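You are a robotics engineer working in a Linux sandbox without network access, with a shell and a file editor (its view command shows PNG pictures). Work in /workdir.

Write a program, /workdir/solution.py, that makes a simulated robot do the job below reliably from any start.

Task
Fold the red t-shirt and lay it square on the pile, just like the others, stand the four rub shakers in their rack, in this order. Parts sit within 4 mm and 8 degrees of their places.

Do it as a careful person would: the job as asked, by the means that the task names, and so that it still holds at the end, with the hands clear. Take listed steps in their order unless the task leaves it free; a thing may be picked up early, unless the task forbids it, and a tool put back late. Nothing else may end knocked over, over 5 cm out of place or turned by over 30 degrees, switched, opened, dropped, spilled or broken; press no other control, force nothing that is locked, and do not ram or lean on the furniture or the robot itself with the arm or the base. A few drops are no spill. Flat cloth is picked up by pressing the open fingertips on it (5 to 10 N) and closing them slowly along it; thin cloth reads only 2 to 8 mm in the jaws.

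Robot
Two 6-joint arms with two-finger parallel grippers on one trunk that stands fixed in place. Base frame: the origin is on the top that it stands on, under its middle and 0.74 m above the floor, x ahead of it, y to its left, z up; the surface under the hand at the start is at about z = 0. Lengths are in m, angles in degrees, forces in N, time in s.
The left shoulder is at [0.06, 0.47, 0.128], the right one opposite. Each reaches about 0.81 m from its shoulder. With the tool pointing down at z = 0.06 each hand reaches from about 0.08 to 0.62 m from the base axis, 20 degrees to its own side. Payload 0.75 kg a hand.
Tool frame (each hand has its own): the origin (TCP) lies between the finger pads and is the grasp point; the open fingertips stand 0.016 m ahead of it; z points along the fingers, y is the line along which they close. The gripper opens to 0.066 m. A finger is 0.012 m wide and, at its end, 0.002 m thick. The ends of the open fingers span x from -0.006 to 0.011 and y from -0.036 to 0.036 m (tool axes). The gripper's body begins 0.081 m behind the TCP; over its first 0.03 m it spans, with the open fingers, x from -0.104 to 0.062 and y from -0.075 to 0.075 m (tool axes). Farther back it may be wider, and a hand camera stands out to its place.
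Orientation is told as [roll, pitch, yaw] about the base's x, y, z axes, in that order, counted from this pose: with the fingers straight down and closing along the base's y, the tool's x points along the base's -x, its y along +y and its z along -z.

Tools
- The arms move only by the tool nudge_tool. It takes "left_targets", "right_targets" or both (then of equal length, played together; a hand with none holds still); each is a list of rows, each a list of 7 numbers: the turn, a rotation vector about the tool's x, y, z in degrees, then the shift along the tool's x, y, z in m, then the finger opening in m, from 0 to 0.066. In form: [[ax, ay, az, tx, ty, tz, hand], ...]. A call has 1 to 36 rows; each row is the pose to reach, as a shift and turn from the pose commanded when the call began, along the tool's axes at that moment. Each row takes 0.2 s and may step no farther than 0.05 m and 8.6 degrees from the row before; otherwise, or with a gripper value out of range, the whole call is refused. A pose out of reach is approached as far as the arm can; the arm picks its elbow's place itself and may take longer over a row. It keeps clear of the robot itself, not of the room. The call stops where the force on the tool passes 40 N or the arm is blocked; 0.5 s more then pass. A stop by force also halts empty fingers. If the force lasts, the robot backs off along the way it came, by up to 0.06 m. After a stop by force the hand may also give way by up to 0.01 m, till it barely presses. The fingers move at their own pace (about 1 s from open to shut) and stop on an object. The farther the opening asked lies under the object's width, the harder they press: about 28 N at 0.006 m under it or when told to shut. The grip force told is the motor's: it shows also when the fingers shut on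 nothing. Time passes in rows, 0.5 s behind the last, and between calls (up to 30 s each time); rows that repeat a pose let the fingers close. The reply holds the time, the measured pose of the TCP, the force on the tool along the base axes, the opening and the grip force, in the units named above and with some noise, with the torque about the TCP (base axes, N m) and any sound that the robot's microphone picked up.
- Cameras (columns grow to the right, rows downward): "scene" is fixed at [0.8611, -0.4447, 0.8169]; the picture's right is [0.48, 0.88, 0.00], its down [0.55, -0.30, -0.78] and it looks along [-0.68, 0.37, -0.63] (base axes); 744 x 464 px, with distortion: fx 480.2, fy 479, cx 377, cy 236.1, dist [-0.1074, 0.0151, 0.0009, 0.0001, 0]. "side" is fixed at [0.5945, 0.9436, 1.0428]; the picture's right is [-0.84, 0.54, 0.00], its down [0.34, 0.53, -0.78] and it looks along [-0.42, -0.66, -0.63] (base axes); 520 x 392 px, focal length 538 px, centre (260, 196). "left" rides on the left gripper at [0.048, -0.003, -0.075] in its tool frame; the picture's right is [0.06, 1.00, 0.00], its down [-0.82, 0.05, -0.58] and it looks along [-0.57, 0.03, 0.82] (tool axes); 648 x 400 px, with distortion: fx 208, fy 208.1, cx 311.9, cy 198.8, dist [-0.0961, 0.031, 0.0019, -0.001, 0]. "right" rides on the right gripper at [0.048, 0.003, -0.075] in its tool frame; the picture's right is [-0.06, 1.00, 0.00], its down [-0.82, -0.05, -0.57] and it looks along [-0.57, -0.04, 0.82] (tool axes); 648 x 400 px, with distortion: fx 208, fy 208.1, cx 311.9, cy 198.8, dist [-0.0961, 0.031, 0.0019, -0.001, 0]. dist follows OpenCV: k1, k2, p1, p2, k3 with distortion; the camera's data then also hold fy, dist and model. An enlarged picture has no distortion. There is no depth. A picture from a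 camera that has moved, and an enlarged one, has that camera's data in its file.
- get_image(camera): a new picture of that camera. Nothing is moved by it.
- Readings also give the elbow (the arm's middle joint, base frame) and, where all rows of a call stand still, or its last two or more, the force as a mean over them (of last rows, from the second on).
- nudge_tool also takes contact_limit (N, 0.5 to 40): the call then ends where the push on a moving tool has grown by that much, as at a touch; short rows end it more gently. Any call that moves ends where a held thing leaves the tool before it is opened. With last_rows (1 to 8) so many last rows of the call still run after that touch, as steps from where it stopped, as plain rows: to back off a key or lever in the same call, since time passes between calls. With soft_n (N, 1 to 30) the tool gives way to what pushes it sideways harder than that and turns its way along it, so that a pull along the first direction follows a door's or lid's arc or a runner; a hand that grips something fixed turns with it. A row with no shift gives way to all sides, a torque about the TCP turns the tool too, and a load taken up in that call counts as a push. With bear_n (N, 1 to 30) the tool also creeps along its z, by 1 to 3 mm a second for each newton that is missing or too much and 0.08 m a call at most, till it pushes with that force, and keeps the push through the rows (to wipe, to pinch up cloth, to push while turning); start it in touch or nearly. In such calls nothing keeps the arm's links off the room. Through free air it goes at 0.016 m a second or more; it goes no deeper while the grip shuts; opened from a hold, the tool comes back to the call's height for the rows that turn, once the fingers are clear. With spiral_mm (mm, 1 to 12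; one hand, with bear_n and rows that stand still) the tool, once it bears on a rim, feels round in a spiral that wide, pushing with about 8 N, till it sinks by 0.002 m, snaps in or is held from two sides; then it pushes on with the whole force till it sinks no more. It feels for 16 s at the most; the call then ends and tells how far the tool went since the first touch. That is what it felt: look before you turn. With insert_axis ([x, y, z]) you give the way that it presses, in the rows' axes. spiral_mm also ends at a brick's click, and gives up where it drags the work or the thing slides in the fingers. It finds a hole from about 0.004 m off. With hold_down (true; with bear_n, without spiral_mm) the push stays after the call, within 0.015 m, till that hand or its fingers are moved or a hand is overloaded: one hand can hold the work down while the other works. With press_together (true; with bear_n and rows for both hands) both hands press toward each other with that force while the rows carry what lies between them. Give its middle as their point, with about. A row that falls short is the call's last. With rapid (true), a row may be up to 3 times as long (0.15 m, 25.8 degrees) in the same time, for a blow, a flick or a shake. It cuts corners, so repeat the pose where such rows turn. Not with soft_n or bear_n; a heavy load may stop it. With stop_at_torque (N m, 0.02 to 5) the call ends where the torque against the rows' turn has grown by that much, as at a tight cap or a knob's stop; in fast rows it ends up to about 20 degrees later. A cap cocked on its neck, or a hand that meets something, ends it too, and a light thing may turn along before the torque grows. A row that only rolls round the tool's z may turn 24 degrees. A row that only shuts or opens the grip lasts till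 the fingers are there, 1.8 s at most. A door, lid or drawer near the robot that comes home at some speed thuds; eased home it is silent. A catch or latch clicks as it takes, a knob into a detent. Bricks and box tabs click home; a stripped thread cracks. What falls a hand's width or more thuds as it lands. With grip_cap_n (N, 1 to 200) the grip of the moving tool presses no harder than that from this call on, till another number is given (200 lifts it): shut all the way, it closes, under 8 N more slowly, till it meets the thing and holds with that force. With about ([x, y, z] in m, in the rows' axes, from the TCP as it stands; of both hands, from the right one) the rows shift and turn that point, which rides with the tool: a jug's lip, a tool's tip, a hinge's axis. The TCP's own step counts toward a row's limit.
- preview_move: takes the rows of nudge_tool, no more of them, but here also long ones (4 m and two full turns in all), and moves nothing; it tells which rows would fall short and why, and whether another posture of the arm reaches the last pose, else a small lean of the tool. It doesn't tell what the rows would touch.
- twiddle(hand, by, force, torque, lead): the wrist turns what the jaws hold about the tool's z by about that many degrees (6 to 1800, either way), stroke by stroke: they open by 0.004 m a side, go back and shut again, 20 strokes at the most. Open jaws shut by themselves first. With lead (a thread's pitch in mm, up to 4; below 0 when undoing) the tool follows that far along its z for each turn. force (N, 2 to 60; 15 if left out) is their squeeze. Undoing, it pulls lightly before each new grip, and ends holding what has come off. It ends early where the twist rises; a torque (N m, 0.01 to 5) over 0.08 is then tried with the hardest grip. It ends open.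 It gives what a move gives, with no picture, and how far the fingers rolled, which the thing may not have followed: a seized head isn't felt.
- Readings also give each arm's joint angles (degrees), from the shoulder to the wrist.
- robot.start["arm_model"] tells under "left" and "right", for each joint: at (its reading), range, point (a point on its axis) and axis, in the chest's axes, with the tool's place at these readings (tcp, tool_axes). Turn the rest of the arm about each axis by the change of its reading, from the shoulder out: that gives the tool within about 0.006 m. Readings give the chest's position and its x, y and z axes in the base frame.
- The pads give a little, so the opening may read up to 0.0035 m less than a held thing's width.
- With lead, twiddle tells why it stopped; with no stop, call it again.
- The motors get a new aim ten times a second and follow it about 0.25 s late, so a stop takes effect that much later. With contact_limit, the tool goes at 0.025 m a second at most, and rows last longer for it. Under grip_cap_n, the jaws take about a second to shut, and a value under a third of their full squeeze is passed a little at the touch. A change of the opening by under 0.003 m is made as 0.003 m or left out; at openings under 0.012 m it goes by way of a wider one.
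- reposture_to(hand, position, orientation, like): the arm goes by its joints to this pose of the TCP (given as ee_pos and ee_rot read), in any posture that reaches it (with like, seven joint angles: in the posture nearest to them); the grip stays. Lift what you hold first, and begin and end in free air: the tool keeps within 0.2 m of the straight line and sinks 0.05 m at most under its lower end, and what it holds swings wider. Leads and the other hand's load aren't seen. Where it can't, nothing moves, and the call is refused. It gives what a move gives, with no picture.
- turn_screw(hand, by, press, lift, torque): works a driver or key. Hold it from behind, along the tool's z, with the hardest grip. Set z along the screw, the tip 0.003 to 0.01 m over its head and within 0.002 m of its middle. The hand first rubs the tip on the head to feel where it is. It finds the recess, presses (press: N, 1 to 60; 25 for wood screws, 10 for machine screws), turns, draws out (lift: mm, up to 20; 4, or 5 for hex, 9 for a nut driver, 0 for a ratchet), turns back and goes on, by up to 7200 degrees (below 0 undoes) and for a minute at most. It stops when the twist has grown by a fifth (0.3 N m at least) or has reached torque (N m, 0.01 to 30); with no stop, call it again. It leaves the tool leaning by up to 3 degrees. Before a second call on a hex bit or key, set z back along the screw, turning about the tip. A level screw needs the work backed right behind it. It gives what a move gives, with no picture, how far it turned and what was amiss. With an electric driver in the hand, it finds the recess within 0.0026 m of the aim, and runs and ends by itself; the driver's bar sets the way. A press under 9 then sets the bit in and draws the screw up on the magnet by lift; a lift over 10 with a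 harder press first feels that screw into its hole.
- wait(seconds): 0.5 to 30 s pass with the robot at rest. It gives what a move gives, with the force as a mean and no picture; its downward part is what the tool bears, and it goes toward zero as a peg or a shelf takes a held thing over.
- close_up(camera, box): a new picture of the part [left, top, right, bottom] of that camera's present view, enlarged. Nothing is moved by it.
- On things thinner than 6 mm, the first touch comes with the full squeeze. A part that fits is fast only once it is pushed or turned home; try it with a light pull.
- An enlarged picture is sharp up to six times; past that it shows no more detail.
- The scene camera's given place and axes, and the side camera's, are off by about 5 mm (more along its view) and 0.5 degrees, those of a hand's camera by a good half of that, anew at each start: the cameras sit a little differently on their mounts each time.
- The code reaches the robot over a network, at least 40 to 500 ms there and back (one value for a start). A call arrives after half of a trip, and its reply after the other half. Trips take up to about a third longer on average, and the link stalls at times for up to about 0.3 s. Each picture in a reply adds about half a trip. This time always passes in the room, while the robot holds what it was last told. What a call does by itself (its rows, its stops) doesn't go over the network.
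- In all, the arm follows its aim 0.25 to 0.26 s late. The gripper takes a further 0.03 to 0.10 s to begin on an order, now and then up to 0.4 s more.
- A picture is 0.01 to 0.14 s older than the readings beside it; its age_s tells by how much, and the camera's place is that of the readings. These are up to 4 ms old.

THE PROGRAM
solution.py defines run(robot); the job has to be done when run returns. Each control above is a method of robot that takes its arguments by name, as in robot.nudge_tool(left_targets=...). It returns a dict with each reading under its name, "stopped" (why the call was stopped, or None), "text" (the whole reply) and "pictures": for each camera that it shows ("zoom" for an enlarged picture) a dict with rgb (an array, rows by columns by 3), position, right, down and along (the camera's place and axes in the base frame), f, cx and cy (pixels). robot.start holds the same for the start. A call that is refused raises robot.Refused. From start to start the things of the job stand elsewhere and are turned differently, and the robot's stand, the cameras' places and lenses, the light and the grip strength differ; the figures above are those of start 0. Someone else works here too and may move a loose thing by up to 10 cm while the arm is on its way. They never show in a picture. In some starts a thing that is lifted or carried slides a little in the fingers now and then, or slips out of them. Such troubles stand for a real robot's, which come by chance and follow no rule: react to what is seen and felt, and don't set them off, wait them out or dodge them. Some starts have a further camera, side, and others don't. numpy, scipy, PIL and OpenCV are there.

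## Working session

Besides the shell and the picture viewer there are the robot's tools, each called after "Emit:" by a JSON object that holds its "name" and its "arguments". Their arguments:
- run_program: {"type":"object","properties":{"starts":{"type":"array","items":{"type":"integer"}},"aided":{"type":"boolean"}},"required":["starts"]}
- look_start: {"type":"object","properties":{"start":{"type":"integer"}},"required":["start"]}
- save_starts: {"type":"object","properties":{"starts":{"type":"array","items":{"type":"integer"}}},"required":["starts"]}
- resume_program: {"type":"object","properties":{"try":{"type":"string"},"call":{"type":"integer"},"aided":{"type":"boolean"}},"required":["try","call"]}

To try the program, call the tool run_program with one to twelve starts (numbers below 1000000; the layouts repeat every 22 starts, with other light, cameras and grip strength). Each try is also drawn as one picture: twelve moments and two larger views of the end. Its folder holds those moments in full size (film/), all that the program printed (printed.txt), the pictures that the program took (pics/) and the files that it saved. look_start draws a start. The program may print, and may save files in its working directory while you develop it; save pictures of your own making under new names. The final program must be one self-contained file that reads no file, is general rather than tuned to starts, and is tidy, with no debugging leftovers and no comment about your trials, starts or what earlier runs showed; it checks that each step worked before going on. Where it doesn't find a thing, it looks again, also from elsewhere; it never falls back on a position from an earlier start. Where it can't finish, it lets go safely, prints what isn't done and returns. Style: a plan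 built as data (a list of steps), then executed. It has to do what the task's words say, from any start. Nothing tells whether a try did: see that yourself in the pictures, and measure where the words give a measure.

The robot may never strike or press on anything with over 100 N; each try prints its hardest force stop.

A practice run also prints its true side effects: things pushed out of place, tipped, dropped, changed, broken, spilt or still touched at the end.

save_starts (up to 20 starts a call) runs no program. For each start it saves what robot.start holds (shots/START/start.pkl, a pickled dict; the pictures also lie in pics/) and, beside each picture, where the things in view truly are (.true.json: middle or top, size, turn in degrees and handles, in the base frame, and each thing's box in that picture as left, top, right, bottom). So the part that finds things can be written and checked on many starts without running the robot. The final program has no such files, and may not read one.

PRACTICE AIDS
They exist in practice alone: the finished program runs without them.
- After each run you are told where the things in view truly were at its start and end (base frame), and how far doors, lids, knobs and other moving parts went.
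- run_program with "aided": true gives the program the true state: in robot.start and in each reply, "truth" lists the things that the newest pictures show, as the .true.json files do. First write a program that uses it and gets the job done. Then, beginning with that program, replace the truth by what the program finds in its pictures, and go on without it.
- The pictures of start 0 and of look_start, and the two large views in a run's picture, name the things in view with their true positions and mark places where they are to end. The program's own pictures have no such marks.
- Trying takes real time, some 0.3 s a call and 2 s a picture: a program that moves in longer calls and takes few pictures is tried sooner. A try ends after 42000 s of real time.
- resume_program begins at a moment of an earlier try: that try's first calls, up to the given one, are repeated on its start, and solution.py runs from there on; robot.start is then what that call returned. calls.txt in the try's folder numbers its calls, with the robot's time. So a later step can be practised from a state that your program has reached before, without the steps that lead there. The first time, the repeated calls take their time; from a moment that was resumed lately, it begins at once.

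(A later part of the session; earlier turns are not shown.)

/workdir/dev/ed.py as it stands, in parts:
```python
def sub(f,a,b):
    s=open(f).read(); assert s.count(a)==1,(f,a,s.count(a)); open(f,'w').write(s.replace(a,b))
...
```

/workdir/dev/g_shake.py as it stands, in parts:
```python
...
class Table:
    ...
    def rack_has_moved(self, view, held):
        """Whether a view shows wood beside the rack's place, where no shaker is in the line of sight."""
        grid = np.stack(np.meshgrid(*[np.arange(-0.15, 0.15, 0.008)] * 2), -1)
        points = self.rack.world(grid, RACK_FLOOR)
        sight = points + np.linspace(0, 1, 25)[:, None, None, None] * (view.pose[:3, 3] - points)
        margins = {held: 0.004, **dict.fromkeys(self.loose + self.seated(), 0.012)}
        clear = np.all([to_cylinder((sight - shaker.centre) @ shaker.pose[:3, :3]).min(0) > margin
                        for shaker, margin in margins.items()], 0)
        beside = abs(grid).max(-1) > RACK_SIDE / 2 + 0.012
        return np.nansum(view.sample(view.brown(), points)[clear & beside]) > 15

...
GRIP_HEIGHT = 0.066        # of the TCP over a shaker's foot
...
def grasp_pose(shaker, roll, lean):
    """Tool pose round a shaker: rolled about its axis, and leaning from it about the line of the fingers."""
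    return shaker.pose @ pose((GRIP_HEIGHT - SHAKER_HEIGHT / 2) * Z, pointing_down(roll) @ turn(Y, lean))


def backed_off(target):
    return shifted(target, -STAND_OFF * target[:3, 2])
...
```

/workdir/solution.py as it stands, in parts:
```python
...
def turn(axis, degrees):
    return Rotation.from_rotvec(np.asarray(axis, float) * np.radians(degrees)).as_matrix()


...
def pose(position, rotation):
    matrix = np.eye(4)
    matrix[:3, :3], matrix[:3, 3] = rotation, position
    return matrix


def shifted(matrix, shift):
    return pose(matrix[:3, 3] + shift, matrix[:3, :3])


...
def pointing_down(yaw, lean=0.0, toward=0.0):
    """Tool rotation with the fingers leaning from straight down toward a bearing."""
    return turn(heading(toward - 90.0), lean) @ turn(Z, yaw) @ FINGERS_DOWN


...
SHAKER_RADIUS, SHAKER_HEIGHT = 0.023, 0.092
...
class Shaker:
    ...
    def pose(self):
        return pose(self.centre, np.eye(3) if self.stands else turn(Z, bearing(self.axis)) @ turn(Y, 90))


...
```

```bash
cd /workdir/dev; cat h_shirt.py i_plan.py; cat x10.py; cat ed.py
```

```text
# ---------------------------------------------------------------- moving the pile

# Both hands reach the pile here, and the folded shirt waits just in front of it.
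MEETING_PLACE = Frame(np.array([0.405, 0.04, 0.0]), 0.0)
WAITING_PLACE = Frame(MEETING_PLACE.point(-0.228, 0), 0.0)
PUSH_LEANS = sorted(range(14, 37, 2), key=lambda lean: abs(lean - 20))
PACKAGE = rectangle(0.19, 0.18)                # outline of a folded shirt: u runs from its collar to its fold


def route(start):
    """Frames that take the pile to the meeting place, round the corner of the waiting shirt."""
    aside = start.origin[1] - MEETING_PLACE.origin[1]
    corner = Frame(MEETING_PLACE.point(0, aside - 0.03 * np.sign(aside)), 0.6 * start.yaw)
    stops = [start, corner, MEETING_PLACE] if abs(aside) > 0.12 else [start, MEETING_PLACE]
    return [start] + [first.toward(second, share) for first, second in zip(stops, stops[1:]) for share in (0.5, 1)]


def pushed_way(start, goal, side):
    """Frames through which a push toward one of its sides takes the pile as near to a goal as it can.
    The pile goes square to the fingers and turns slowly with them."""
    frames = [start]
    while frames[-1].local(goal.origin) @ heading(side)[:2] > 0.005:
        last = frames[-1]
        aimed = last.yaw + wrap(bearing(last.local(goal.origin)) - side)
        yaw = np.clip(np.clip(aimed, goal.yaw - 16, goal.yaw + 16), last.yaw - 1, last.yaw + 1)
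        frames.append(Frame(last.origin + 0.01 * heading(yaw + side), yaw))
    return frames


def pushing_poses(arm, frames, side, obstacles):
    """Poses of the open fingertips, low against the pile: first with a gap, then for each frame that is in reach."""
    depth = abs(PILE_OUTLINE.max(0) @ heading(side)[:2])
    reverse = 180 * (abs(wrap(frames[0].yaw + side - arm.outward(frames[0].origin))) > 110)
    poses = []
    for frame, room in zip([frames[0], *frames], [0.04] + [0.0] * len(frames)):
        toward = frame.yaw + side
        tip = at_height(frame.origin - (depth + room) * heading(toward), 0.011)
        leaning = (tip_pose(tip, pointing_down(toward + reverse, lean, toward)) for lean in PUSH_LEANS)
        target = next(filter(arm.reaches, leaning), None)
        if target is None or clearance(target, obstacles) < 0.005:
            break
        poses.append(target)
    return poses


class PileWork:
    """Brings the pile within reach of both hands, and back to where it was."""

    def __init__(self, rig, table):
        self.rig, self.table = rig, table
        self.home = None             # set once the pile has been taken from its place
        self.height = PILE_HEIGHT    # of its top

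    def look(self):
        rig, pile = self.rig, self.table.pile
        hand = rig.nearer_hand(pile.origin)
        rig.make_room_for(hand)
        rig.travel({hand: rig.arms[hand].viewpoint(pile.point(-0.02, 0, self.height), 0.36, pointing_down(pile.yaw))},
                   grip=WIDE_OPEN)
        return rig.look(hand)

    def outline(self, view, height):
        return cloth_outline([view], self.table.pile, height, ground=lambda view: ~view.cloth())

    def measure(self):
        """Find the pile's frame from straight above it."""
        for _ in range(3):
            before, points = self.table.pile, self.outline(self.look(), self.height - 0.01)
            pile = track(before, points, PACKAGE, lambda local: (abs(local) < 0.15).all(1), 0.015)
            points = pile.local(points)
            if np.mean(abs(to_outline(points[(abs(points) < 0.15).all(1)], PACKAGE)[0]) < 0.015) < 0.6:
                raise Mishap("the pile is not where it was")
            self.table.pile = pile
            if gap(pile.origin, before.origin) < 0.025:
                return

    def look_again(self):
        self.rig.let_go()
        views = [self.look()] + [self.rig.look(camera) for camera in self.rig.fixed_cameras]
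        near, on_shirt = around(self.table.pile.origin, 0.25), around(WAITING_PLACE.origin, 0.1)
        self.table.pile = spot(views, View.cloth, PILE_OUTLINE, self.height - 0.01,
                               lambda points: near(points) & ~on_shirt(points)) or self.table.pile
        self.measure()

    def is_fetched(self):
        self.measure()
        return self.table.pile.is_near(MEETING_PLACE, 0.02, 7)

    def fetch(self):
        pile = self.table.pile
        steer(self.rig, self.rig.nearer_hand(pile.origin), route(pile), self.height, 7)
        self.home, self.table.pile = self.home or pile, MEETING_PLACE

    def is_home(self):
        self.measure()
        return not self.home or self.table.pile.is_near(self.home, 0.028, 21)

    def push_back(self):
        """Make the push that brings the pile nearest to its place. A push from the side leaves the shirt
        alone; only where no hand gets behind the pile is it slid by its top."""
        rig, pile, pushes = self.rig, self.table.pile, []
        for hand, side in product(HANDS, (0, 90, 180, 270)):
            frames = pushed_way(pile, self.home, side)
            poses = pushing_poses(rig.arms[hand], frames, side, self.table.obstacles(but=pile))
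            if len(poses) > 2:
                pushes.append((hand, poses, frames[len(poses) - 2]))
        if pushes:
            self._push(*min(pushes, key=lambda push: gap(push[2].origin, self.home.origin)))
        else:
            steer(rig, rig.nearer_hand(pile.origin), [pile, self.home], self.height, 16)
            self.table.pile = self.home

    def _push(self, hand, poses, end):
        rig = self.rig
        rig.make_room_for(hand)
        approach_cloth(rig, {hand: shifted(poses[0], 0.11 * Z)}, WIDE_OPEN)
        rig.follow({hand: poses}, step=0.015)
        rig.follow({hand: [shifted(rig.where(hand), 0.8 * (poses[0] - poses[1])[:3, 3] + 0.01 * Z)]}, step=0.015)
        self.table.pile = end


# ---------------------------------------------------------------- folding the shirt

# Left hand's views of the flat shirt (the right's are mirrored): u, v, distance, yaw, lean, toward.
CALIBRATION_VIEWS = (
    (0.35, 0.00, 0.36, -120, 35, -80), (0.35, 0.16, 0.36, -60, 35, -140), (0.06, 0.11, 0.41, 0, 35, -90),
    (0.09, 0.00, 0.35, 0, 20, -60), (0.21, 0.14, 0.33, 10, 25, 10), (0.33, 0.08, 0.30, 30, 35, -160))
HEM = PATTERN[:, 0].max()
STATIONS = (0.04, 0.12, 0.2, 0.28, 0.36)       # where along the shirt its width is measured
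FOLD_LINE = 0.085
# Ways of the fingertips from a pinch to where the cloth is laid: u, v toward the hand's own side, and height.
SLEEVE_WAY = ((0.121, 0.205, 0.004), (0.109, 0.15, 0.066), (0.101, 0.096, 0.12), (0.104, 0.031, 0.062),
              (0.116, -0.013, 0.022))
HEM_CORNER_WAY = ((0.368, 0.06, 0.04), (0.376, 0.03, 0.018))
# Way of the fold up onto the pile: u in the pile's frame, and height.
CLIMB = ((-0.14, 0.1), (-0.12, 0.17), (-0.085, 0.19), (-0.03, 0.195), (0.02, 0.17), (0.053, 0.125), (0.074, 0.082))
SHOULDER_PINCH = 0.022     # u at which the shoulders are pinched
SHOULDER_INSET = 0.016     # of that pinch from the folded sides
SHORT_OF_HEM = 0.016       # where the fingers let the shoulders go


def leaning_inward(frame, hand):
    """Tool rotation that closes along a frame's u and leaves room for the other hand."""
    inward = frame.yaw - 90.0 * SIDE[hand]
    return pointing_down(inward, 28, inward)


class ShirtWork:
    """Folds the shirt's sides in and its collar over its hem, turns it round and draws it onto the pile."""

    def __init__(self, rig, table, pile_work):
        self.rig, self.table, self.pile_work = rig, table, pile_work
        self.frame = None            # of the open shirt at its neck; once halved, of its middle
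        self.shape = PATTERN         # its outline in that frame
        self.points = None           # that outline as last seen
        self.halved = self.laid = False
        self.faults = []

    def is_found(self):
        return self.frame is not None

    def find(self):
        """Find the shirt, and use its known outline to measure the errors of both arms."""
        rig = self.rig
        views = [rig.look(camera) for camera in (*rig.fixed_cameras, *HANDS)]
        frame = spot(views, View.red, PATTERN, CLOTH_HEIGHT)
        frame = frame or spot(views + look_round(rig, SURVEY_VIEWS + FURTHER_VIEWS), View.red, PATTERN, CLOTH_HEIGHT)
        if not frame:
            raise Mishap("the shirt cannot be found")
        views = [view for station in CALIBRATION_VIEWS for view in look_from_both_sides(rig, frame, *station)]
        frame, fits = calibrate(list(rig.arms.values()), views, frame)
        if min(fits) < 0.7:
            for arm in rig.arms.values():
                arm.error = np.zeros_like(arm.error)
            raise Mishap("the pictures do not agree on the shirt's outline")
        self.frame = frame

    def in_the_way(self, point, margin):
        """Whether the shirt, the pile or the hands that move them sweep a point."""
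        shirt = self.frame
        patches = [(Frame(shirt.point(0.19, 0), shirt.yaw), 0.31, 0.235),
                   (Frame(shirt.point(0.12, 0), shirt.yaw), 0.13, 0.315), (WAITING_PLACE, 0.15, 0.225)]
        patches += [(frame, 0.145, 0.135) for frame in route(self.table.pile)]
        return any((abs(frame.local(point)) < [length + margin, width + margin]).all()
                   for frame, length, width in patches)

    def _middle(self):
        """Frame of the shirt's middle, pointing away from the robot."""
        return Frame(self.frame.point(0 if self.halved else 0.19, 0), (self.frame.yaw + 90) % 180 - 90)

    def _look(self):
        return look_from_both_sides(self.rig, self._middle(), 0, 0, 0.42, -90, 25, -90)

    def _outline(self, views, height):
        pile = [self.table.pile.world(share * PILE_OUTLINE, z) for share in (0.6, 1.1) for z in (0, PILE_HEIGHT)]
        return cloth_outline(views, self._middle(), height, hidden=pile)

    def look_again(self):
        self.pile_work.look_again()
        if not self.laid:
            views = self._look() + [self.rig.look(camera) for camera in self.rig.fixed_cameras]
            on_pile = around(self.table.pile.origin, 0.12)
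            self.frame = spot(views, View.cloth, self.shape, 0.01, lambda points: ~on_pile(points),
                              self.frame.yaw) or self.frame

    def _measure_open(self, changed_side=0):
        points = self._outline(self._look(), 0.005)
        self.frame = track(self.frame, points, self.shape, lambda local: (local[:, 1] * changed_side < 0.06)
                           & (abs(local[:, 1]) < 0.27) & (local[:, 0] < 0.45), 0.002)
        self.points = self.frame.local(points)

    def _measure_halved(self):
        """Set the frame on the halved shirt's middle and square with its fold and sides."""
        views = self._look()
        points = self._outline(views, 0.01)
        for _ in range(2):
            self.frame = track(self.frame, points, PACKAGE, lambda local: (abs(local) < 0.13).all(1), 0.008)
        self.points = self.frame.local(points)
        if flame_in(views, self.frame, 0.025) is None or np.mean((abs(self.points) < 0.13).all(1)) < 0.85:
            raise Mishap("the shirt does not lie folded with its print on top")

    def _overhang(self, hand):
        """The point of the outline that lies farthest out on a hand's side; v counts toward that side."""
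        points = self.points * [1, SIDE[hand]]
        points = points[points[:, 1] < np.where(points[:, 0] < 0.2, 0.26, 0.2)]
        return np.median(points[np.argsort(points[:, 1])[-3:]], 0)

    def side_is_in(self, hand):
        side = SIDE[hand]
        self._measure_open(side)
        if self._overhang(hand)[1] < 0.2:
            widths = [edge(self.points, 1, side * 0.1, (u - 0.015, u + 0.015), 0.06) for u in STATIONS]
            own = np.vstack([HALF_PATTERN[:7] * [1, side],
                             np.c_[(0.008, *STATIONS, HEM), (widths[0], *widths, widths[-1])]])
            other = self.shape[self.shape[:, 1] * side < 0]
            self.shape = np.vstack([own, other] if side > 0 else [other, own[::-1]])
        return self._overhang(hand)[1] < FOLD_LINE + 0.028

    def fold_side(self, hand):
        """Lay the sleeve inward, or else the corner of the hem, or else whatever still sticks out."""
        u, v = self._overhang(hand)
        if v > 0.2:
            self._fold_over(hand, SLEEVE_WAY, 32)
        elif u > 0.27:
            self._fold_over(hand, ((u, v - 0.011, 0.004), (u + 0.01, 0.1, 0.045), *HEM_CORNER_WAY), 0)
        else:
            self._fold_over(hand, ((u, v - 0.011, 0.004), (u, FOLD_LINE, v - 0.07), (u, 2 * FOLD_LINE - v, 0.022)), 0)

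    def _fold_over(self, hand, way, twist):
        """Pinch the cloth at the first point of a way and lay it at the last, twisting the hand meanwhile."""
        arm, side, shirt = self.rig.arms[hand], SIDE[hand], self.frame
        inward = heading(shirt.yaw - side * 90)
        tips = [shirt.point(u, side * v, height) for u, v, height in way]
        twists = np.interp([v for _, v, _ in way], [way[-1][1], way[0][1]], [twist, -twist])
        rotations = [pointing_down(shirt.yaw + side * angle) for angle in twists]
        pinch(self.rig, {hand: arm.level_jaws(tips[0], rotations[0])}, 0.03, {hand: inward})
        carry_cloth(self.rig, {hand: list(map(arm.upright, tips[1:], rotations[1:]))}, inward)

    def is_halved(self):
        if self.halved:
            self._measure_halved()
        else:
            self._measure_open()
        return self.halved

    def fold_in_half(self):
        """Lay the shoulders on the hem, which brings the collar and the print on top."""
        shirt, points = self.frame, self.points
        u, end = SHOULDER_PINCH, edge(points, 0, HEM, (-0.03, 0.03)) - SHORT_OF_HEM
        shoulders, hems = ({hand: edge(points, 1, side * FOLD_LINE, band) for hand, side in SIDE.items()}
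                           for band in ((0.015, 0.045), (0.3, 0.37)))
        drift = (sum(hems.values()) - sum(shoulders.values())) / 2
        peak = 0.45 * (end - u) - 0.006            # low enough not to pull the lower half along
        targets, paths, inward = {}, {}, {}
        for hand, side in SIDE.items():
            arm, rotation = self.rig.arms[hand], leaning_inward(shirt, hand)
            v = shoulders[hand] - side * SHOULDER_INSET
            targets[hand] = arm.level_jaws(shirt.point(u, v, 0.012), rotation)
            paths[hand] = [arm.upright(shirt.point(u + share * (end - u), v + share * drift,
                                                   0.012 + 0.016 * share + peak * (1 - abs(2 * share - 1))), rotation)
                           for share in (0.25, 0.5, 0.75, 1.0)]
            inward[hand] = heading(shirt.yaw - side * 30)
        pinch(self.rig, targets, 0.052, inward)
        carry_cloth(self.rig, paths, heading(shirt.yaw))
        self.frame, self.shape, self.halved = Frame(shirt.point(HEM - 0.075, 0), shirt.yaw + 180), PACKAGE, True

    def is_turned(self):
        self._measure_halved()
        return self.frame.is_near(WAITING_PLACE, 0.02, 8)

    def turn_round(self):
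        """Slide the halved shirt to its waiting place, turning its collar toward the robot."""
        start, hand = self.frame, self.rig.nearer_hand(self.frame.origin)
        spin = wrap(WAITING_PLACE.yaw - start.yaw)
        if abs(spin) > 120:
            spin = -SIDE[hand] * (-SIDE[hand] * spin % 360)
        steer(self.rig, hand, [Frame(start.toward(WAITING_PLACE, share).origin,
                                     start.yaw + 1.06 * spin * np.clip((share - 0.1) / 0.7, 0, 1))
                               for share in np.linspace(0, 1, 11)], 0.014, 4)
        self.frame = WAITING_PLACE

    def is_laid(self):
        if not self.laid:
            self._measure_halved()
            return False
        pile, view = self.table.pile, self.pile_work.look()
        points = pile.local(self.pile_work.outline(view, PILE_TOP - 0.015))
        off = abs(abs(np.percentile(points, [1, 99], axis=0)) - PILE_OUTLINE.max(0)).max()
        if off > 0.06 or flame_in([view], pile, PILE_TOP) is None:
            raise Mishap("the shirt does not lie on the pile")
        if off > 0.025:
            self.faults.append(f"an edge of the shirt lies {off:.3f} m from the pile's")
        return True

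    def lay_on_pile(self):
        """Draw the shirt onto the pile, unless one of them must first be brought back in line."""
        if not self.table.pile.is_near(MEETING_PLACE, 0.035, 12):
            self.pile_work.fetch()
            self.pile_work.measure()
        elif not self.frame.is_near(WAITING_PLACE, 0.035, 15):
            self.turn_round()
        else:
            self._draw_onto_pile()

    def _draw_onto_pile(self):
        """Lift the fold with both hands, high enough not to drag the pile, and lay it on the pile's."""
        arms, shirt, pile = self.rig.arms, self.frame, self.table.pile
        fold = edge(self.points, 0, 0.095, (-0.06, 0.06), 0.03)
        left, right = (edge(self.points, 1, side * 0.09, (fold - 0.05, fold - 0.015)) for side in (1, -1))
        spread = (left - right) / 2 - 0.02
        start = Frame(shirt.point(fold - 0.018, (left + right) / 2), shirt.yaw)
        bars = [Frame(pile.point(u, share * pile.local(start.origin)[1]), pile.yaw + share * wrap(shirt.yaw - pile.yaw))
                for (u, _), share in zip(CLIMB, (0.8, 0.3) + (0,) * len(CLIMB))]
        paths = {hand: [arms[hand].upright(bar.point(0, side * spread, height), leaning_inward(bar, hand))
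                        for bar, (_, height) in zip(bars, CLIMB)] for hand, side in SIDE.items()}
        pinch(self.rig, {hand: arms[hand].level_jaws(start.point(0, side * spread, 0.018), leaning_inward(start, hand))
                         for hand, side in SIDE.items()}, 0.046, dict.fromkeys(HANDS, -heading(shirt.yaw)))
        carry_cloth(self.rig, paths, heading(pile.yaw))
        self.laid, self.pile_work.height = True, PILE_TOP - 0.005


# ---------------------------------------------------------------- the plan

@dataclass
class Step:
    name: str
    is_done: Callable          # looks, and tells whether the step's aim is reached
    act: Callable              # works toward that aim
    look_again: Callable       # frees the hands and finds things anew after a mishap
    tries: int = 5


def execute(step):
    """Look and act in turn till the step is seen to be done; False if it never is."""
    upset = False
    for tries_left in range(step.tries, -1, -1):
        try:
            if upset:
                step.look_again()
            upset = False
            if step.is_done():
                return True
            if tries_left:
                step.act()
        except Mishap as mishap:
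            print(f"{step.name}: {mishap}")
            upset = True
    return False


def run(robot):
    rig = Rig(robot)
    table = Table(rig)
    pile = PileWork(rig, table)
    shirt = ShirtWork(rig, table, pile)
    shakers = ShakerWork(rig, table, shirt.in_the_way)
    put_pile_back = Step("push the pile back to its place", pile.is_home, pile.push_back, pile.look_again, 8)
    plan = [
        Step("find the shirt", shirt.is_found, shirt.find, rig.let_go, 3),
        Step("find the pile, the rack and the shakers", table.is_known, table.survey, rig.let_go, 3),
        Step("stand the shakers out of the way", shakers.are_clear, shakers.clear_one, shakers.look_again, 12),
        *(Step(f"fold the shirt's {hand} side in", partial(shirt.side_is_in, hand), partial(shirt.fold_side, hand),
               shirt.look_again) for hand in HANDS),
        Step("fold the shirt in half", shirt.is_halved, shirt.fold_in_half, shirt.look_again),
        Step("turn the shirt round", shirt.is_turned, shirt.turn_round, shirt.look_again),
        Step("slide the pile to the shirt", pile.is_fetched, pile.fetch, pile.look_again),
        Step("lay the shirt on the pile", shirt.is_laid, shirt.lay_on_pile, shirt.look_again),
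        put_pile_back,
        Step("stand the shakers in the rack", shakers.are_racked, shakers.advance_one, shakers.look_again, 18),
    ]
    while plan and execute(plan[0]):
        plan.pop(0)
    if pile.home and put_pile_back in plan[1:] and execute(put_pile_back):
        plan.remove(put_pile_back)
    try:
        rig.let_go()
    except Mishap as mishap:
        print(f"Not done: take the hands away ({mishap})")
    for line in [f"Not done: {step.name}" for step in plan] + [f"Not neat: {fault}" for fault in shirt.faults]:
        print(line)

# ======== fault injection, shakers only
FAULTS={0:dict(top=[(0,40),(3,200)]),3:dict(top=[(1,120),(2,-30)]),4:dict(top=[(0,-100)],drop=(0,.012)),5:dict(top=[(3,60)],drop=(1,.0)),
        8:dict(top=[(1,180),(3,0)]),9:dict(top=[(2,90)],rack=(0,.06,50)),13:dict(top=[(0,170)],drop=(1,.02)),15:dict(top=[(1,20),(2,-120)]),
        16:dict(top=[(3,-90)],rack=(1,.08,180),moved=.07),17:dict(top=[(0,90),(2,10)]),19:dict(drop=(1,.025),rack=(0,.07,-60)),20:dict(top=[(1,-60),(3,130)])}
def knock(rig,table,s,d):
    hand=rig.nearer_hand(s.centre); arm=rig.arms[hand]; rig.make_room_for(hand); ob=table.obstacles(s); opts=[]
    for roll in range(-180,180,10):
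        for lean,tilt in ((0,48),(0,-48),(20,-48),(-20,48)):
            T=grasp_pose(s,roll,lean); U=pose(T[:3,3],T[:3,:3]@turn(Y,tilt)); cap=U[:3,:3]@T[:3,:3].T@Z
            if all(arm.reaches(p) and clearance(p,ob)>0 for p in (T,backed_off(T),U,backed_off(U),shifted(U,.02*Z))): opts.append((abs(wrap(bearing(cap)-d)),roll,lean,tilt))
    if not opts: return log(' no knock')
    _,roll,lean,tilt=min(opts)
    rig.travel({hand:backed_off(grasp_pose(s,roll,lean))},grip=WIDE_OPEN); s2=fit_shaker(rig.look(hand),s) or s
    T=grasp_pose(s2,roll,lean); U=pose(T[:3,3],T[:3,:3]@turn(Y,tilt))
    rig.follow({hand:[blend(backed_off(T),T,.25),T]},step=.012); rig.set_grip([hand],[0.0])
    rig.follow({hand:[shifted(T,.015*Z),shifted(U,.015*Z),shifted(U,.002*Z)]},step=.02); rig.set_grip([hand],[WIDE_OPEN]*3); rig.follow({hand:[backed_off(U)]}); rig.rest(hand)
def tlog(tag):
    log(' TRUE',tag,[(mm(t['centre']),t.get('tilt')) for t in truths() if t['name']=='rub shaker'])
def _run(robot):
    F=FAULTS[W['n']]; log(F)
    rig=Rig(robot); table=Table(rig); pile=PileWork(rig,table); shirt=ShirtWork(rig,table,pile); sh=ShakerWork(rig,table,lambda p,m:abs(p[1])<.22 )
    execute(Step('find shirt',shirt.is_found,shirt.find,rig.let_go,3)); execute(Step('survey',table.is_known,table.survey,rig.let_go,3))
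    S=sorted(table.loose,key=lambda s:s.centre[1])
    for i,d in F.get('top',()): knock(rig,table,S[i],d)
    if 'top' in F: sh.look_again(); tlog('knocked')
    execute(Step('clear',sh.are_clear,sh.clear_one,sh.look_again,7)); tlog('cleared')
    cnt=dict(ins=0,rack=0)
    ins=sh._insert
    def insert(hand,seat):
        cnt['ins']+=1
        if 'drop' in F and F['drop'][0]==cnt['ins']-1:
            rig.follow({hand:[shifted(rig.where(hand),F['drop'][1]*heading(135))]}); rig.set_grip([hand],[WIDE_OPEN]); log(' DROPPED'); sh._check_hold(hand)
        return ins(hand,seat)
    sh._insert=insert
    def advance():
        cnt['rack']+=1
        if 'rack' in F and F['rack'][0]==cnt['rack']-1: table.rack=Frame(table.rack.origin+F['rack'][1]*heading(F['rack'][2]),table.rack.yaw); log(' FAKE rack')
        if 'moved' in F and cnt['rack']==1:
            for s in table.loose:
                if s.centre[1]<0: s.centre=s.centre+F['moved']*heading(200)
            log(' FAKE shakers')
        sh.advance_one()
    def done():
        sh.are_racked(); return all(s.centre[1]>.1 and s.stands for s in table.loose)
    execute(Step('rack',done,advance,sh.look_again,8)); rig.let_go(); tlog('end')
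def sub(f,a,b):
    s=open(f).read(); assert s.count(a)==1,(f,a,s.count(a)); open(f,'w').write(s.replace(a,b))
def cut(f,a,b,new=''):
    s=open(f).read(); i=s.index(a); j=s.index(b,i) if b else len(s); open(f,'w').write(s[:i]+new+s[j:])
```

```bash
cd /workdir/dev; python3 - <<'E'
from ed import *
sub('g_shake.py',"[clear & beside]) > 15","[clear & beside]) > 8")
sub('g_shake.py','''    """Tool pose round a shaker: rolled about its axis, and leaning from it about the line of the fingers."""
    return shaker.pose @ pose((GRIP_HEIGHT - SHAKER_HEIGHT / 2) * Z, pointing_down(roll) @ turn(Y, lean))
''','''    """Tool pose round a shaker: rolled about its axis, and leaning from it about the line of the fingers.
    It is raised where one finger would reach lower than the other."""
    target = shaker.pose @ pose((GRIP_HEIGHT - SHAKER_HEIGHT / 2) * Z, pointing_down(roll) @ turn(Y, lean))
    return shifted(target, 0.025 * abs(target[2, 1]) * Z)
''')
E
./mkf; awk 'length>120' ../solution.py; python3 -W ignore t6.py 0 9 2>&1 | tail -20; python3 -m pyflakes ../solution.py 2>&1 | head; python3 -m pycodestyle --max-line-length=120 ../solution.py 2>&1 | head; grep -n -B3 '^# ------' ../solution.py | head -80
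```

```text
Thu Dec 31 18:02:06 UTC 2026
0 235 calls 458 s; sep 0.136 push [[124, -236, 17], [75, -63, 16], [53, 14, 16], [4, 1, 15]] 7 {}
9 247 calls 486 s; sep 0.136 push [[4, -385, -1], [2, -205, 1], [0, 5, 1]] 8 {}
python3.13: No module named pyflakes
python3.13: No module named pycodestyle
26-    """Something is not as expected; a fresh look and another try may put it right."""
27-
28-
29:# ---------------------------------------------------------------- geometry
--
113-        return gap(self.origin, other.origin) < distance and abs(wrap(self.yaw - other.yaw)) < degrees
114-
115-
116:# ---------------------------------------------------------------- one arm
--
239-        raise Mishap(f"the place {np.round(target, 2)} cannot be looked at")
240-
241-
242:# ---------------------------------------------------------------- the robot
--
427-        return [blend(path[leg], path[leg + 1], mark - leg) for leg, mark in zip(legs, marks)]
428-
429-
430:# ---------------------------------------------------------------- pictures
--
543-        return (points + edge[:, None] * normals)[good]
544-
545-
546:# ---------------------------------------------------------------- the flat shirt, and calibration on it
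--
671-    return shirt, [float(np.mean(fits)) if len(fits) > 200 else 0.0 for fits in fitting]
672-
673-
674:# ---------------------------------------------------------------- handling cloth
--
790-    rig.follow({hand: [shifted(rig.where(hand), 0.05 * Z)]})
791-
792-
793:# ---------------------------------------------------------------- finding the shakers
--
926-    return rack if min((seen[:, 0] > seen[:, 1]).sum(), (seen[:, 0] < seen[:, 1]).sum()) >= 10 else None
927-
928-
929:# ---------------------------------------------------------------- what stands on the table
--
1057-        return sorted(spots, key=lambda spot: gap(spot, near))[:120]
1058-
1059-
1060:# ---------------------------------------------------------------- handling shakers
--
1321-        self.rig.follow({hand: [backed_off(self.rig.where(hand))]}, step=0.02)
1322-
1323-
1324:# ---------------------------------------------------------------- moving the pile
--
1442-        self.table.pile = end
1443-
1444-
1445:# ---------------------------------------------------------------- folding the shirt
--
1662-        self.laid, self.pile_work.height = True, PILE_TOP - 0.005
1663-
1664-
1665:# ---------------------------------------------------------------- the plan
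```

Emit:
{"name": "run_program", "arguments": {"starts": [40,41,42,43,44,45,46,47,48,49,50,51]}}

```text
start 40: the program ran to its end; ended at 657 s after 433 calls; force stops 0; side effects: none; picture: runs/022_start40/film.png
truly, at the start (base frame, m): red t-shirt middle [0.276, -0.057, 0.002], its own corners (two of the hem, then the upper outer ends) [[0.476, 0.1, 0.002], [0.486, -0.201, 0.003], [0.183, -0.291, 0.003], [0.168, 0.17, 0.003]], the middle of its top edge [0.096, -0.063, 0.002], 100% lying open; rub shaker middle [0.137, -0.35, 0.046], turned 130.0 degrees; rub shaker middle [0.25, -0.544, 0.046], turned -95.0 degrees; rub shaker middle [0.113, 0.246, 0.046], turned -54.0 degrees; rub shaker middle [-0.007, 0.289, 0.046], turned 51.0 degrees; display rack middle [0.31, -0.395, 0.014], turned 90.0 degrees; folded red t-shirt middle [0.339, 0.263, 0.051], turned 86.0 degrees; folded red t-shirt middle [0.345, 0.263, 0.03], turned 87.0 degrees; folded red t-shirt middle [0.339, 0.269, 0.01], turned 84.0 degrees
truly, at the end (base frame, m): red t-shirt middle [0.368, 0.28, 0.071], its own corners (two of the hem, then the upper outer ends) [[0.305, 0.169, 0.053], [0.279, 0.297, 0.071], [0.321, 0.255, 0.066], [0.344, 0.318, 0.075]], the middle of its top edge [0.27, 0.293, 0.072], 31% lying open; rub shaker middle [0.347, -0.437, 0.058], turned 84.0 degrees; rub shaker middle [0.268, -0.435, 0.058], turned -63.0 degrees; rub shaker middle [0.348, -0.357, 0.058], turned -114.0 degrees; rub shaker middle [0.268, -0.356, 0.058], turned 67.0 degrees; display rack middle [0.308, -0.396, 0.014], turned 89.0 degrees; folded red t-shirt middle [0.363, 0.278, 0.051], turned 91.0 degrees; folded red t-shirt middle [0.368, 0.271, 0.03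], turned 94.0 degrees; folded red t-shirt middle [0.362, 0.274, 0.01], turned 92.0 degrees
a shaker has slid in the fingers; taking it anew
stand the shakers out of the way: the hand has no hold of its shaker

start 41: the program ran to its end; ended at 617 s after 378 calls; force stops 0; side effects: none; picture: runs/022_start41/film.png
truly, at the start (base frame, m): red t-shirt middle [0.27, 0.044, 0.002], its own corners (two of the hem, then the upper outer ends) [[0.465, 0.207, 0.002], [0.485, -0.093, 0.002], [0.185, -0.193, 0.003], [0.154, 0.267, 0.003]], the middle of its top edge [0.091, 0.032, 0.002], 100% lying open; rub shaker middle [0.209, -0.367, 0.046], turned 169.0 degrees; rub shaker middle [0.208, -0.271, 0.046], turned 74.0 degrees; rub shaker middle [0.086, 0.314, 0.046], turned -86.0 degrees; rub shaker middle [0.226, 0.466, 0.046], turned 28.0 degrees; display rack middle [0.36, -0.295, 0.014], turned 90.0 degrees; folded red t-shirt middle [0.412, 0.427, 0.051], turned 91.0 degrees; folded red t-shirt middle [0.418, 0.427, 0.03], turned 92.0 degrees; folded red t-shirt middle [0.411, 0.433, 0.01], turned 89.0 degrees
truly, at the end (base frame, m): red t-shirt middle [0.428, 0.431, 0.073], its own corners (two of the hem, then the upper outer ends) [[0.352, 0.399, 0.072], [0.355, 0.473, 0.072], [0.416, 0.514, 0.068], [0.376, 0.453, 0.068]], the middle of its top edge [0.327, 0.436, 0.063], 29% lying open; rub shaker middle [0.395, -0.336, 0.058], turned 176.0 degrees; rub shaker middle [0.314, -0.335, 0.058], turned 57.0 degrees; rub shaker middle [0.396, -0.258, 0.058], turned -109.0 degrees; rub shaker middle [0.315, -0.255, 0.058], turned -96.0 degrees; folded red t-shirt middle [0.421, 0.429, 0.051], turned 89.0 degrees; folded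 red t-shirt middle [0.426, 0.429, 0.03], turned 90.0 degrees; folded red t-shirt middle [0.419, 0.431, 0.01], turned 89.0 degrees; display rack middle [0.356, -0.296, 0.014], turned 89.0 degrees

start 42: the program ran to its end; ended at 575 s after 398 calls; force stops 0; side effects: none; picture: runs/022_start42/film.png
truly, at the start (base frame, m): red t-shirt middle [0.255, -0.05, 0.002], its own corners (two of the hem, then the upper outer ends) [[0.455, 0.108, 0.002], [0.465, -0.194, 0.003], [0.162, -0.284, 0.003], [0.146, 0.176, 0.003]], the middle of its top edge [0.075, -0.056, 0.002], 100% lying open; rub shaker middle [0.038, -0.332, 0.046], turned 63.0 degrees; rub shaker middle [0.073, -0.253, 0.046], turned -136.0 degrees; rub shaker middle [0.033, 0.16, 0.046], turned -104.0 degrees; rub shaker middle [0.069, 0.27, 0.046], turned -106.0 degrees; display rack middle [0.31, -0.395, 0.014], turned 90.0 degrees; folded red t-shirt middle [0.312, 0.296, 0.051], turned 92.0 degrees; folded red t-shirt middle [0.318, 0.295, 0.03], turned 93.0 degrees; folded red t-shirt middle [0.311, 0.302, 0.01], turned 91.0 degrees
truly, at the end (base frame, m): red t-shirt middle [0.323, 0.309, 0.074], its own corners (two of the hem, then the upper outer ends) [[0.244, 0.263, 0.071], [0.244, 0.342, 0.074], [0.295, 0.384, 0.077], [0.287, 0.352, 0.083]], the middle of its top edge [0.225, 0.305, 0.066], 28% lying open; rub shaker middle [0.348, -0.435, 0.058], turned -32.0 degrees; rub shaker middle [0.269, -0.434, 0.058], turned 145.0 degrees; rub shaker middle [0.269, -0.354, 0.058], turned -141.0 degrees; rub shaker middle [0.349, -0.356, 0.058], turned -116.0 degrees; folded red t-shirt middle [0.317, 0.308, 0.051], turned 88.0 degrees; display rack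 middle [0.31, -0.395, 0.014], turned 90.0 degrees; folded red t-shirt middle [0.322, 0.308, 0.03], turned 89.0 degrees; folded red t-shirt middle [0.322, 0.31, 0.01], turned 88.0 degrees

start 43: the program ran to its end; ended at 626 s after 392 calls; force stops 0; side effects: none; picture: runs/022_start43/film.png
truly, at the start (base frame, m): red t-shirt middle [0.295, -0.048, 0.002], its own corners (two of the hem, then the upper outer ends) [[0.495, 0.109, 0.002], [0.505, -0.192, 0.002], [0.202, -0.282, 0.003], [0.186, 0.178, 0.003]], the middle of its top edge [0.115, -0.055, 0.002], 100% lying open; rub shaker middle [0.136, -0.321, 0.046], turned -69.0 degrees; rub shaker middle [0.248, -0.574, 0.046], turned -96.0 degrees; rub shaker middle [0.195, 0.406, 0.046], turned -167.0 degrees; rub shaker middle [0.097, 0.26, 0.046], turned -81.0 degrees; folded red t-shirt middle [0.363, 0.284, 0.051], turned 81.0 degrees; folded red t-shirt middle [0.37, 0.283, 0.03], turned 82.0 degrees; display rack middle [0.36, -0.395, 0.014], turned 90.0 degrees; folded red t-shirt middle [0.365, 0.29, 0.01], turned 80.0 degrees
truly, at the end (base frame, m): red t-shirt middle [0.366, 0.292, 0.074], its own corners (two of the hem, then the upper outer ends) [[0.289, 0.242, 0.071], [0.292, 0.334, 0.073], [0.331, 0.366, 0.075], [0.318, 0.302, 0.076]], the middle of its top edge [0.267, 0.278, 0.063], 30% lying open; rub shaker middle [0.398, -0.436, 0.058], turned -123.0 degrees; rub shaker middle [0.317, -0.435, 0.058], turned -60.0 degrees; rub shaker middle [0.318, -0.356, 0.058], turned 146.0 degrees; rub shaker middle [0.398, -0.357, 0.058], turned -100.0 degrees; display rack middle [0.359, -0.395, 0.014], turned 90.0 degrees; folded red t-shirt middle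 [0.355, 0.289, 0.051], turned 95.0 degrees; folded red t-shirt middle [0.36, 0.287, 0.03], turned 96.0 degrees; folded red t-shirt middle [0.356, 0.288, 0.01], turned 94.0 degrees

start 44: the program ran to its end; ended at 497 s after 354 calls; force stops 0; side effects: none; picture: runs/022_start44/film.png
truly, at the start (base frame, m): red t-shirt middle [0.305, -0.05, 0.002], its own corners (two of the hem, then the upper outer ends) [[0.505, 0.107, 0.002], [0.515, -0.194, 0.003], [0.212, -0.284, 0.003], [0.196, 0.176, 0.003]], the middle of its top edge [0.125, -0.057, 0.002], 100% lying open; rub shaker middle [0.208, -0.424, 0.046], turned 27.0 degrees; rub shaker middle [0.227, -0.566, 0.046], turned 57.0 degrees; rub shaker middle [0.006, 0.283, 0.046], turned -51.0 degrees; rub shaker middle [0.117, 0.256, 0.046], turned -150.0 degrees; folded red t-shirt middle [0.355, 0.302, 0.051], turned 73.0 degrees; folded red t-shirt middle [0.363, 0.301, 0.03], turned 74.0 degrees; folded red t-shirt middle [0.359, 0.308, 0.01], turned 71.0 degrees; display rack middle [0.36, -0.395, 0.014], turned 90.0 degrees
truly, at the end (base frame, m): red t-shirt middle [0.353, 0.314, 0.073], its own corners (two of the hem, then the upper outer ends) [[0.279, 0.282, 0.072], [0.278, 0.345, 0.075], [0.321, 0.373, 0.07], [0.313, 0.336, 0.08]], the middle of its top edge [0.254, 0.322, 0.063], 29% lying open; rub shaker middle [0.399, -0.437, 0.058], turned 13.0 degrees; rub shaker middle [0.32, -0.437, 0.058], turned 96.0 degrees; rub shaker middle [0.399, -0.357, 0.058], turned -43.0 degrees; rub shaker middle [0.319, -0.357, 0.058], turned 180.0 degrees; display rack middle [0.359, -0.396, 0.014], turned 90.0 degrees; folded red t-shirt middle [0.347, 0.312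, 0.051], turned 87.0 degrees; folded red t-shirt middle [0.352, 0.312, 0.03], turned 88.0 degrees; folded red t-shirt middle [0.349, 0.311, 0.01], turned 85.0 degrees

start 45: the program ran to its end; ended at 571 s after 395 calls; force stops 0; side effects: none; picture: runs/022_start45/film.png
truly, at the start (base frame, m): red t-shirt middle [0.324, 0.044, 0.002], its own corners (two of the hem, then the upper outer ends) [[0.523, 0.202, 0.002], [0.535, -0.099, 0.003], [0.232, -0.19, 0.003], [0.214, 0.27, 0.003]], the middle of its top edge [0.144, 0.037, 0.002], 100% lying open; rub shaker middle [0.223, -0.269, 0.046], turned -161.0 degrees; rub shaker middle [0.029, -0.268, 0.046], turned 38.0 degrees; rub shaker middle [0.206, 0.423, 0.046], turned 98.0 degrees; rub shaker middle [0.054, 0.293, 0.046], turned -101.0 degrees; display rack middle [0.36, -0.295, 0.014], turned 90.0 degrees; folded red t-shirt middle [0.391, 0.423, 0.051], turned 106.0 degrees; folded red t-shirt middle [0.398, 0.421, 0.03], turned 108.0 degrees; folded red t-shirt middle [0.39, 0.424, 0.01], turned 105.0 degrees
truly, at the end (base frame, m): red t-shirt middle [0.401, 0.43, 0.073], its own corners (two of the hem, then the upper outer ends) [[0.323, 0.379, 0.071], [0.307, 0.456, 0.076], [0.359, 0.455, 0.066], [0.357, 0.451, 0.078]], the middle of its top edge [0.308, 0.434, 0.07], 29% lying open; rub shaker middle [0.319, -0.336, 0.058], turned 177.0 degrees; rub shaker middle [0.399, -0.336, 0.058], turned -39.0 degrees; rub shaker middle [0.32, -0.256, 0.058], turned 79.0 degrees; rub shaker middle [0.4, -0.256, 0.058], turned -107.0 degrees; folded red t-shirt middle [0.396, 0.43, 0.051], turned 92.0 degrees; folded red t-shirt middle [0.401, 0.427, 0.03],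 turned 94.0 degrees; folded red t-shirt middle [0.393, 0.429, 0.01], turned 93.0 degrees; display rack middle [0.36, -0.295, 0.014], turned 90.0 degrees
a shaker has slid in the fingers; taking it anew

start 46: the program ran to its end; ended at 694 s after 449 calls; force stops 0; side effects: none; picture: runs/022_start46/film.png
truly, at the start (base frame, m): red t-shirt middle [0.305, -0.05, 0.002], its own corners (two of the hem, then the upper outer ends) [[0.505, 0.107, 0.002], [0.515, -0.194, 0.003], [0.212, -0.284, 0.003], [0.196, 0.176, 0.003]], the middle of its top edge [0.125, -0.057, 0.002], 100% lying open; rub shaker middle [0.198, -0.483, 0.046], turned -76.0 degrees; rub shaker middle [0.199, -0.374, 0.046], turned -17.0 degrees; rub shaker middle [0.111, 0.206, 0.046], turned -147.0 degrees; rub shaker middle [0.11, 0.336, 0.046], turned 127.0 degrees; display rack middle [0.36, -0.395, 0.014], turned 90.0 degrees; folded red t-shirt middle [0.39, 0.347, 0.051], turned 81.0 degrees; folded red t-shirt middle [0.397, 0.346, 0.03], turned 82.0 degrees; folded red t-shirt middle [0.392, 0.353, 0.01], turned 79.0 degrees
truly, at the end (base frame, m): red t-shirt middle [0.416, 0.358, 0.073], its own corners (two of the hem, then the upper outer ends) [[0.354, 0.305, 0.07], [0.341, 0.376, 0.073], [0.376, 0.426, 0.067], [0.377, 0.378, 0.081]], the middle of its top edge [0.313, 0.36, 0.063], 30% lying open; rub shaker middle [0.396, -0.437, 0.058], turned -56.0 degrees; rub shaker middle [0.317, -0.437, 0.058], turned -43.0 degrees; rub shaker middle [0.317, -0.357, 0.058], turned -166.0 degrees; rub shaker middle [0.396, -0.357, 0.058], turned 172.0 degrees; folded red t-shirt middle [0.407, 0.357, 0.051], turned 94.0 degrees; display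 rack middle [0.358, -0.396, 0.014], turned 90.0 degrees; folded red t-shirt middle [0.412, 0.354, 0.03], turned 96.0 degrees; folded red t-shirt middle [0.405, 0.353, 0.01], turned 94.0 degrees
stand the shakers out of the way: a shaker is not where it was
stand the shakers in the rack: the hand has no hold of its shaker

start 47: the program ran to its end; ended at 579 s after 376 calls; force stops 0; side effects: none; picture: runs/022_start47/film.png
truly, at the start (base frame, m): red t-shirt middle [0.296, -0.059, 0.002], its own corners (two of the hem, then the upper outer ends) [[0.496, 0.098, 0.002], [0.506, -0.203, 0.002], [0.203, -0.293, 0.003], [0.187, 0.167, 0.003]], the middle of its top edge [0.116, -0.066, 0.002], 100% lying open; rub shaker middle [0.199, -0.448, 0.046], turned -53.0 degrees; rub shaker middle [0.131, -0.28, 0.046], turned -46.0 degrees; rub shaker middle [0.215, 0.248, 0.046], turned 139.0 degrees; rub shaker middle [0.15, 0.346, 0.046], turned -175.0 degrees; display rack middle [0.36, -0.395, 0.014], turned 90.0 degrees; folded red t-shirt middle [0.394, 0.285, 0.051], turned 104.0 degrees; folded red t-shirt middle [0.4, 0.283, 0.03], turned 105.0 degrees; folded red t-shirt middle [0.393, 0.287, 0.01], turned 103.0 degrees
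truly, at the end (base frame, m): red t-shirt middle [0.408, 0.29, 0.074], its own corners (two of the hem, then the upper outer ends) [[0.344, 0.242, 0.071], [0.331, 0.299, 0.069], [0.355, 0.359, 0.077], [0.398, 0.304, 0.078]], the middle of its top edge [0.312, 0.264, 0.063], 28% lying open; rub shaker middle [0.397, -0.434, 0.058], turned -53.0 degrees; rub shaker middle [0.317, -0.435, 0.058], turned -108.0 degrees; rub shaker middle [0.317, -0.354, 0.058], turned 64.0 degrees; rub shaker middle [0.396, -0.354, 0.058], turned -147.0 degrees; display rack middle [0.358, -0.395, 0.014], turned 90.0 degrees; folded red t-shirt middle [0.399, 0.289, 0.051], turned 101.0 degrees; folded red t-shirt middle [0.405, 0.287, 0.03], turned 102.0 degrees; folded red t-shirt middle [0.398, 0.287, 0.01], turned 100.0 degrees
a shaker has slid in the fingers; taking it anew

start 48: the program ran to its end; ended at 616 s after 384 calls; force stops 0; side effects: none; picture: runs/022_start48/film.png
truly, at the start (base frame, m): red t-shirt middle [0.279, 0.039, 0.002], its own corners (two of the hem, then the upper outer ends) [[0.479, 0.196, 0.002], [0.489, -0.105, 0.002], [0.185, -0.194, 0.003], [0.171, 0.266, 0.003]], the middle of its top edge [0.099, 0.033, 0.002], 100% lying open; rub shaker middle [0.111, -0.325, 0.046], turned 63.0 degrees; rub shaker middle [0.219, -0.252, 0.046], turned -172.0 degrees; rub shaker middle [0.244, 0.577, 0.046], turned -36.0 degrees; rub shaker middle [0.191, 0.43, 0.046], turned -39.0 degrees; folded red t-shirt middle [0.368, 0.386, 0.051], turned 68.0 degrees; display rack middle [0.36, -0.295, 0.014], turned 90.0 degrees; folded red t-shirt middle [0.377, 0.384, 0.03], turned 69.0 degrees; folded red t-shirt middle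 [0.373, 0.392, 0.01], turned 67.0 degrees
truly, at the end (base frame, m): red t-shirt middle [0.41, 0.38, 0.073], its own corners (two of the hem, then the upper outer ends) [[0.335, 0.383, 0.071], [0.37, 0.455, 0.071], [0.441, 0.473, 0.073], [0.389, 0.415, 0.066]], the middle of its top edge [0.3, 0.4, 0.063], 30% lying open; rub shaker middle [0.395, -0.333, 0.058], turned 15.0 degrees; rub shaker middle [0.315, -0.334, 0.058], turned 162.0 degrees; rub shaker middle [0.316, -0.253, 0.058], turned -164.0 degrees; rub shaker middle [0.396, -0.254, 0.058], turned -99.0 degrees; folded red t-shirt middle [0.398, 0.375, 0.051], turned 75.0 degrees; folded red t-shirt middle [0.406, 0.379, 0.03], turned 76.0 degrees; folded red t-shirt middle [0.402, 0.379, 0.01], turned 75.0 degrees; display rack middle [0.357, -0.294, 0.014], turned 90.0 degrees

start 49: the program ran to its end; ended at 515 s after 388 calls; force stops 0; side effects: none; picture: runs/022_start49/film.png
truly, at the start (base frame, m): red t-shirt middle [0.315, 0.046, 0.002], its own corners (two of the hem, then the upper outer ends) [[0.517, 0.201, 0.002], [0.523, -0.1, 0.002], [0.219, -0.187, 0.003], [0.209, 0.274, 0.003]], the middle of its top edge [0.135, 0.042, 0.002], 100% lying open; rub shaker middle [0.155, -0.193, 0.046], turned 143.0 degrees; rub shaker middle [0.222, -0.395, 0.046], turned -79.0 degrees; rub shaker middle [0.045, 0.29, 0.046], turned -48.0 degrees; rub shaker middle [0.154, 0.329, 0.046], turned 112.0 degrees; display rack middle [0.36, -0.295, 0.014], turned 90.0 degrees; folded red t-shirt middle [0.392, 0.378, 0.051], turned 100.0 degrees; folded red t-shirt middle [0.398, 0.376, 0.03], turned 101.0 degrees; folded red t-shirt middle [0.391, 0.38, 0.01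], turned 98.0 degrees
truly, at the end (base frame, m): red t-shirt middle [0.409, 0.388, 0.074], its own corners (two of the hem, then the upper outer ends) [[0.327, 0.342, 0.071], [0.328, 0.389, 0.075], [0.402, 0.415, 0.07], [0.367, 0.429, 0.075]], the middle of its top edge [0.311, 0.386, 0.07], 27% lying open; rub shaker middle [0.317, -0.337, 0.058], turned 106.0 degrees; rub shaker middle [0.397, -0.337, 0.058], turned -81.0 degrees; rub shaker middle [0.397, -0.256, 0.058], turned -52.0 degrees; rub shaker middle [0.319, -0.256, 0.058], turned 61.0 degrees; folded red t-shirt middle [0.395, 0.38, 0.051], turned 96.0 degrees; folded red t-shirt middle [0.401, 0.378, 0.03], turned 98.0 degrees; folded red t-shirt middle [0.395, 0.38, 0.01], turned 96.0 degrees; display rack middle [0.358, -0.297, 0.014], turned 89.0 degrees

start 50: the program ran to its end; ended at 543 s after 373 calls; force stops 0; side effects: none; picture: runs/022_start50/film.png
truly, at the start (base frame, m): red t-shirt middle [0.305, 0.05, 0.002], its own corners (two of the hem, then the upper outer ends) [[0.505, 0.208, 0.002], [0.515, -0.094, 0.003], [0.212, -0.184, 0.003], [0.196, 0.276, 0.003]], the middle of its top edge [0.125, 0.044, 0.002], 100% lying open; rub shaker middle [0.351, -0.422, 0.046], turned 36.0 degrees; rub shaker middle [0.027, -0.323, 0.046], turned -27.0 degrees; rub shaker middle [0.208, 0.529, 0.046], turned 155.0 degrees; rub shaker middle [0.032, 0.225, 0.046], turned -40.0 degrees; display rack middle [0.36, -0.295, 0.014], turned 90.0 degrees; folded red t-shirt middle [0.389, 0.408, 0.051], turned 82.0 degrees; folded red t-shirt middle [0.395, 0.408, 0.03], turned 84.0 degrees; folded red t-shirt middle [0.391, 0.414, 0.01], turned 81.0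 degrees
truly, at the end (base frame, m): red t-shirt middle [0.403, 0.419, 0.074], its own corners (two of the hem, then the upper outer ends) [[0.325, 0.368, 0.071], [0.322, 0.428, 0.074], [0.377, 0.474, 0.07], [0.376, 0.444, 0.083]], the middle of its top edge [0.308, 0.416, 0.066], 28% lying open; rub shaker middle [0.319, -0.337, 0.058], turned 54.0 degrees; rub shaker middle [0.401, -0.335, 0.058], turned -105.0 degrees; rub shaker middle [0.4, -0.256, 0.058], turned 106.0 degrees; rub shaker middle [0.318, -0.257, 0.058], turned -40.0 degrees; folded red t-shirt middle [0.395, 0.412, 0.051], turned 96.0 degrees; folded red t-shirt middle [0.4, 0.41, 0.03], turned 97.0 degrees; folded red t-shirt middle [0.393, 0.411, 0.01], turned 96.0 degrees; display rack middle [0.359, -0.296, 0.014], turned 90.0 degrees

start 51: the program ran to its end; ended at 561 s after 365 calls; force stops 0; side effects: none; picture: runs/022_start51/film.png
truly, at the start (base frame, m): red t-shirt middle [0.319, -0.055, 0.002], its own corners (two of the hem, then the upper outer ends) [[0.52, 0.101, 0.002], [0.528, -0.2, 0.002], [0.224, -0.288, 0.003], [0.212, 0.172, 0.003]], the middle of its top edge [0.139, -0.06, 0.002], 100% lying open; rub shaker middle [0.066, -0.306, 0.046], turned -34.0 degrees; rub shaker middle [0.21, -0.403, 0.046], turned 54.0 degrees; rub shaker middle [0.054, 0.335, 0.046], turned 129.0 degrees; rub shaker middle [0.125, 0.191, 0.046], turned 137.0 degrees; display rack middle [0.36, -0.395, 0.014], turned 90.0 degrees; folded red t-shirt middle [0.39, 0.308, 0.051], turned 84.0 degrees; folded red t-shirt middle [0.396, 0.308, 0.03], turned 85.0 degrees; folded red t-shirt middle [0.391, 0.314, 0.01], turned 82.0 degrees
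truly, at the end (base frame, m): red t-shirt middle [0.404, 0.322, 0.073], its own corners (two of the hem, then the upper outer ends) [[0.331, 0.264, 0.071], [0.32, 0.353, 0.075], [0.365, 0.355, 0.071], [0.356, 0.329, 0.08]], the middle of its top edge [0.307, 0.312, 0.065], 29% lying open; rub shaker middle [0.395, -0.433, 0.058], turned -115.0 degrees; rub shaker middle [0.316, -0.434, 0.058], turned 39.0 degrees; rub shaker middle [0.315, -0.355, 0.058], turned -167.0 degrees; rub shaker middle [0.394, -0.353, 0.058], turned 118.0 degrees; display rack middle [0.356, -0.394, 0.014], turned 91.0 degrees; folded red t-shirt middle [0.397, 0.317, 0.051], turned 99.0 degrees; folded red t-shirt middle [0.403, 0.315, 0.03], turned 100.0 degrees; folded red t-shirt middle [0.395, 0.314, 0.01], turned 98.0 degrees
```

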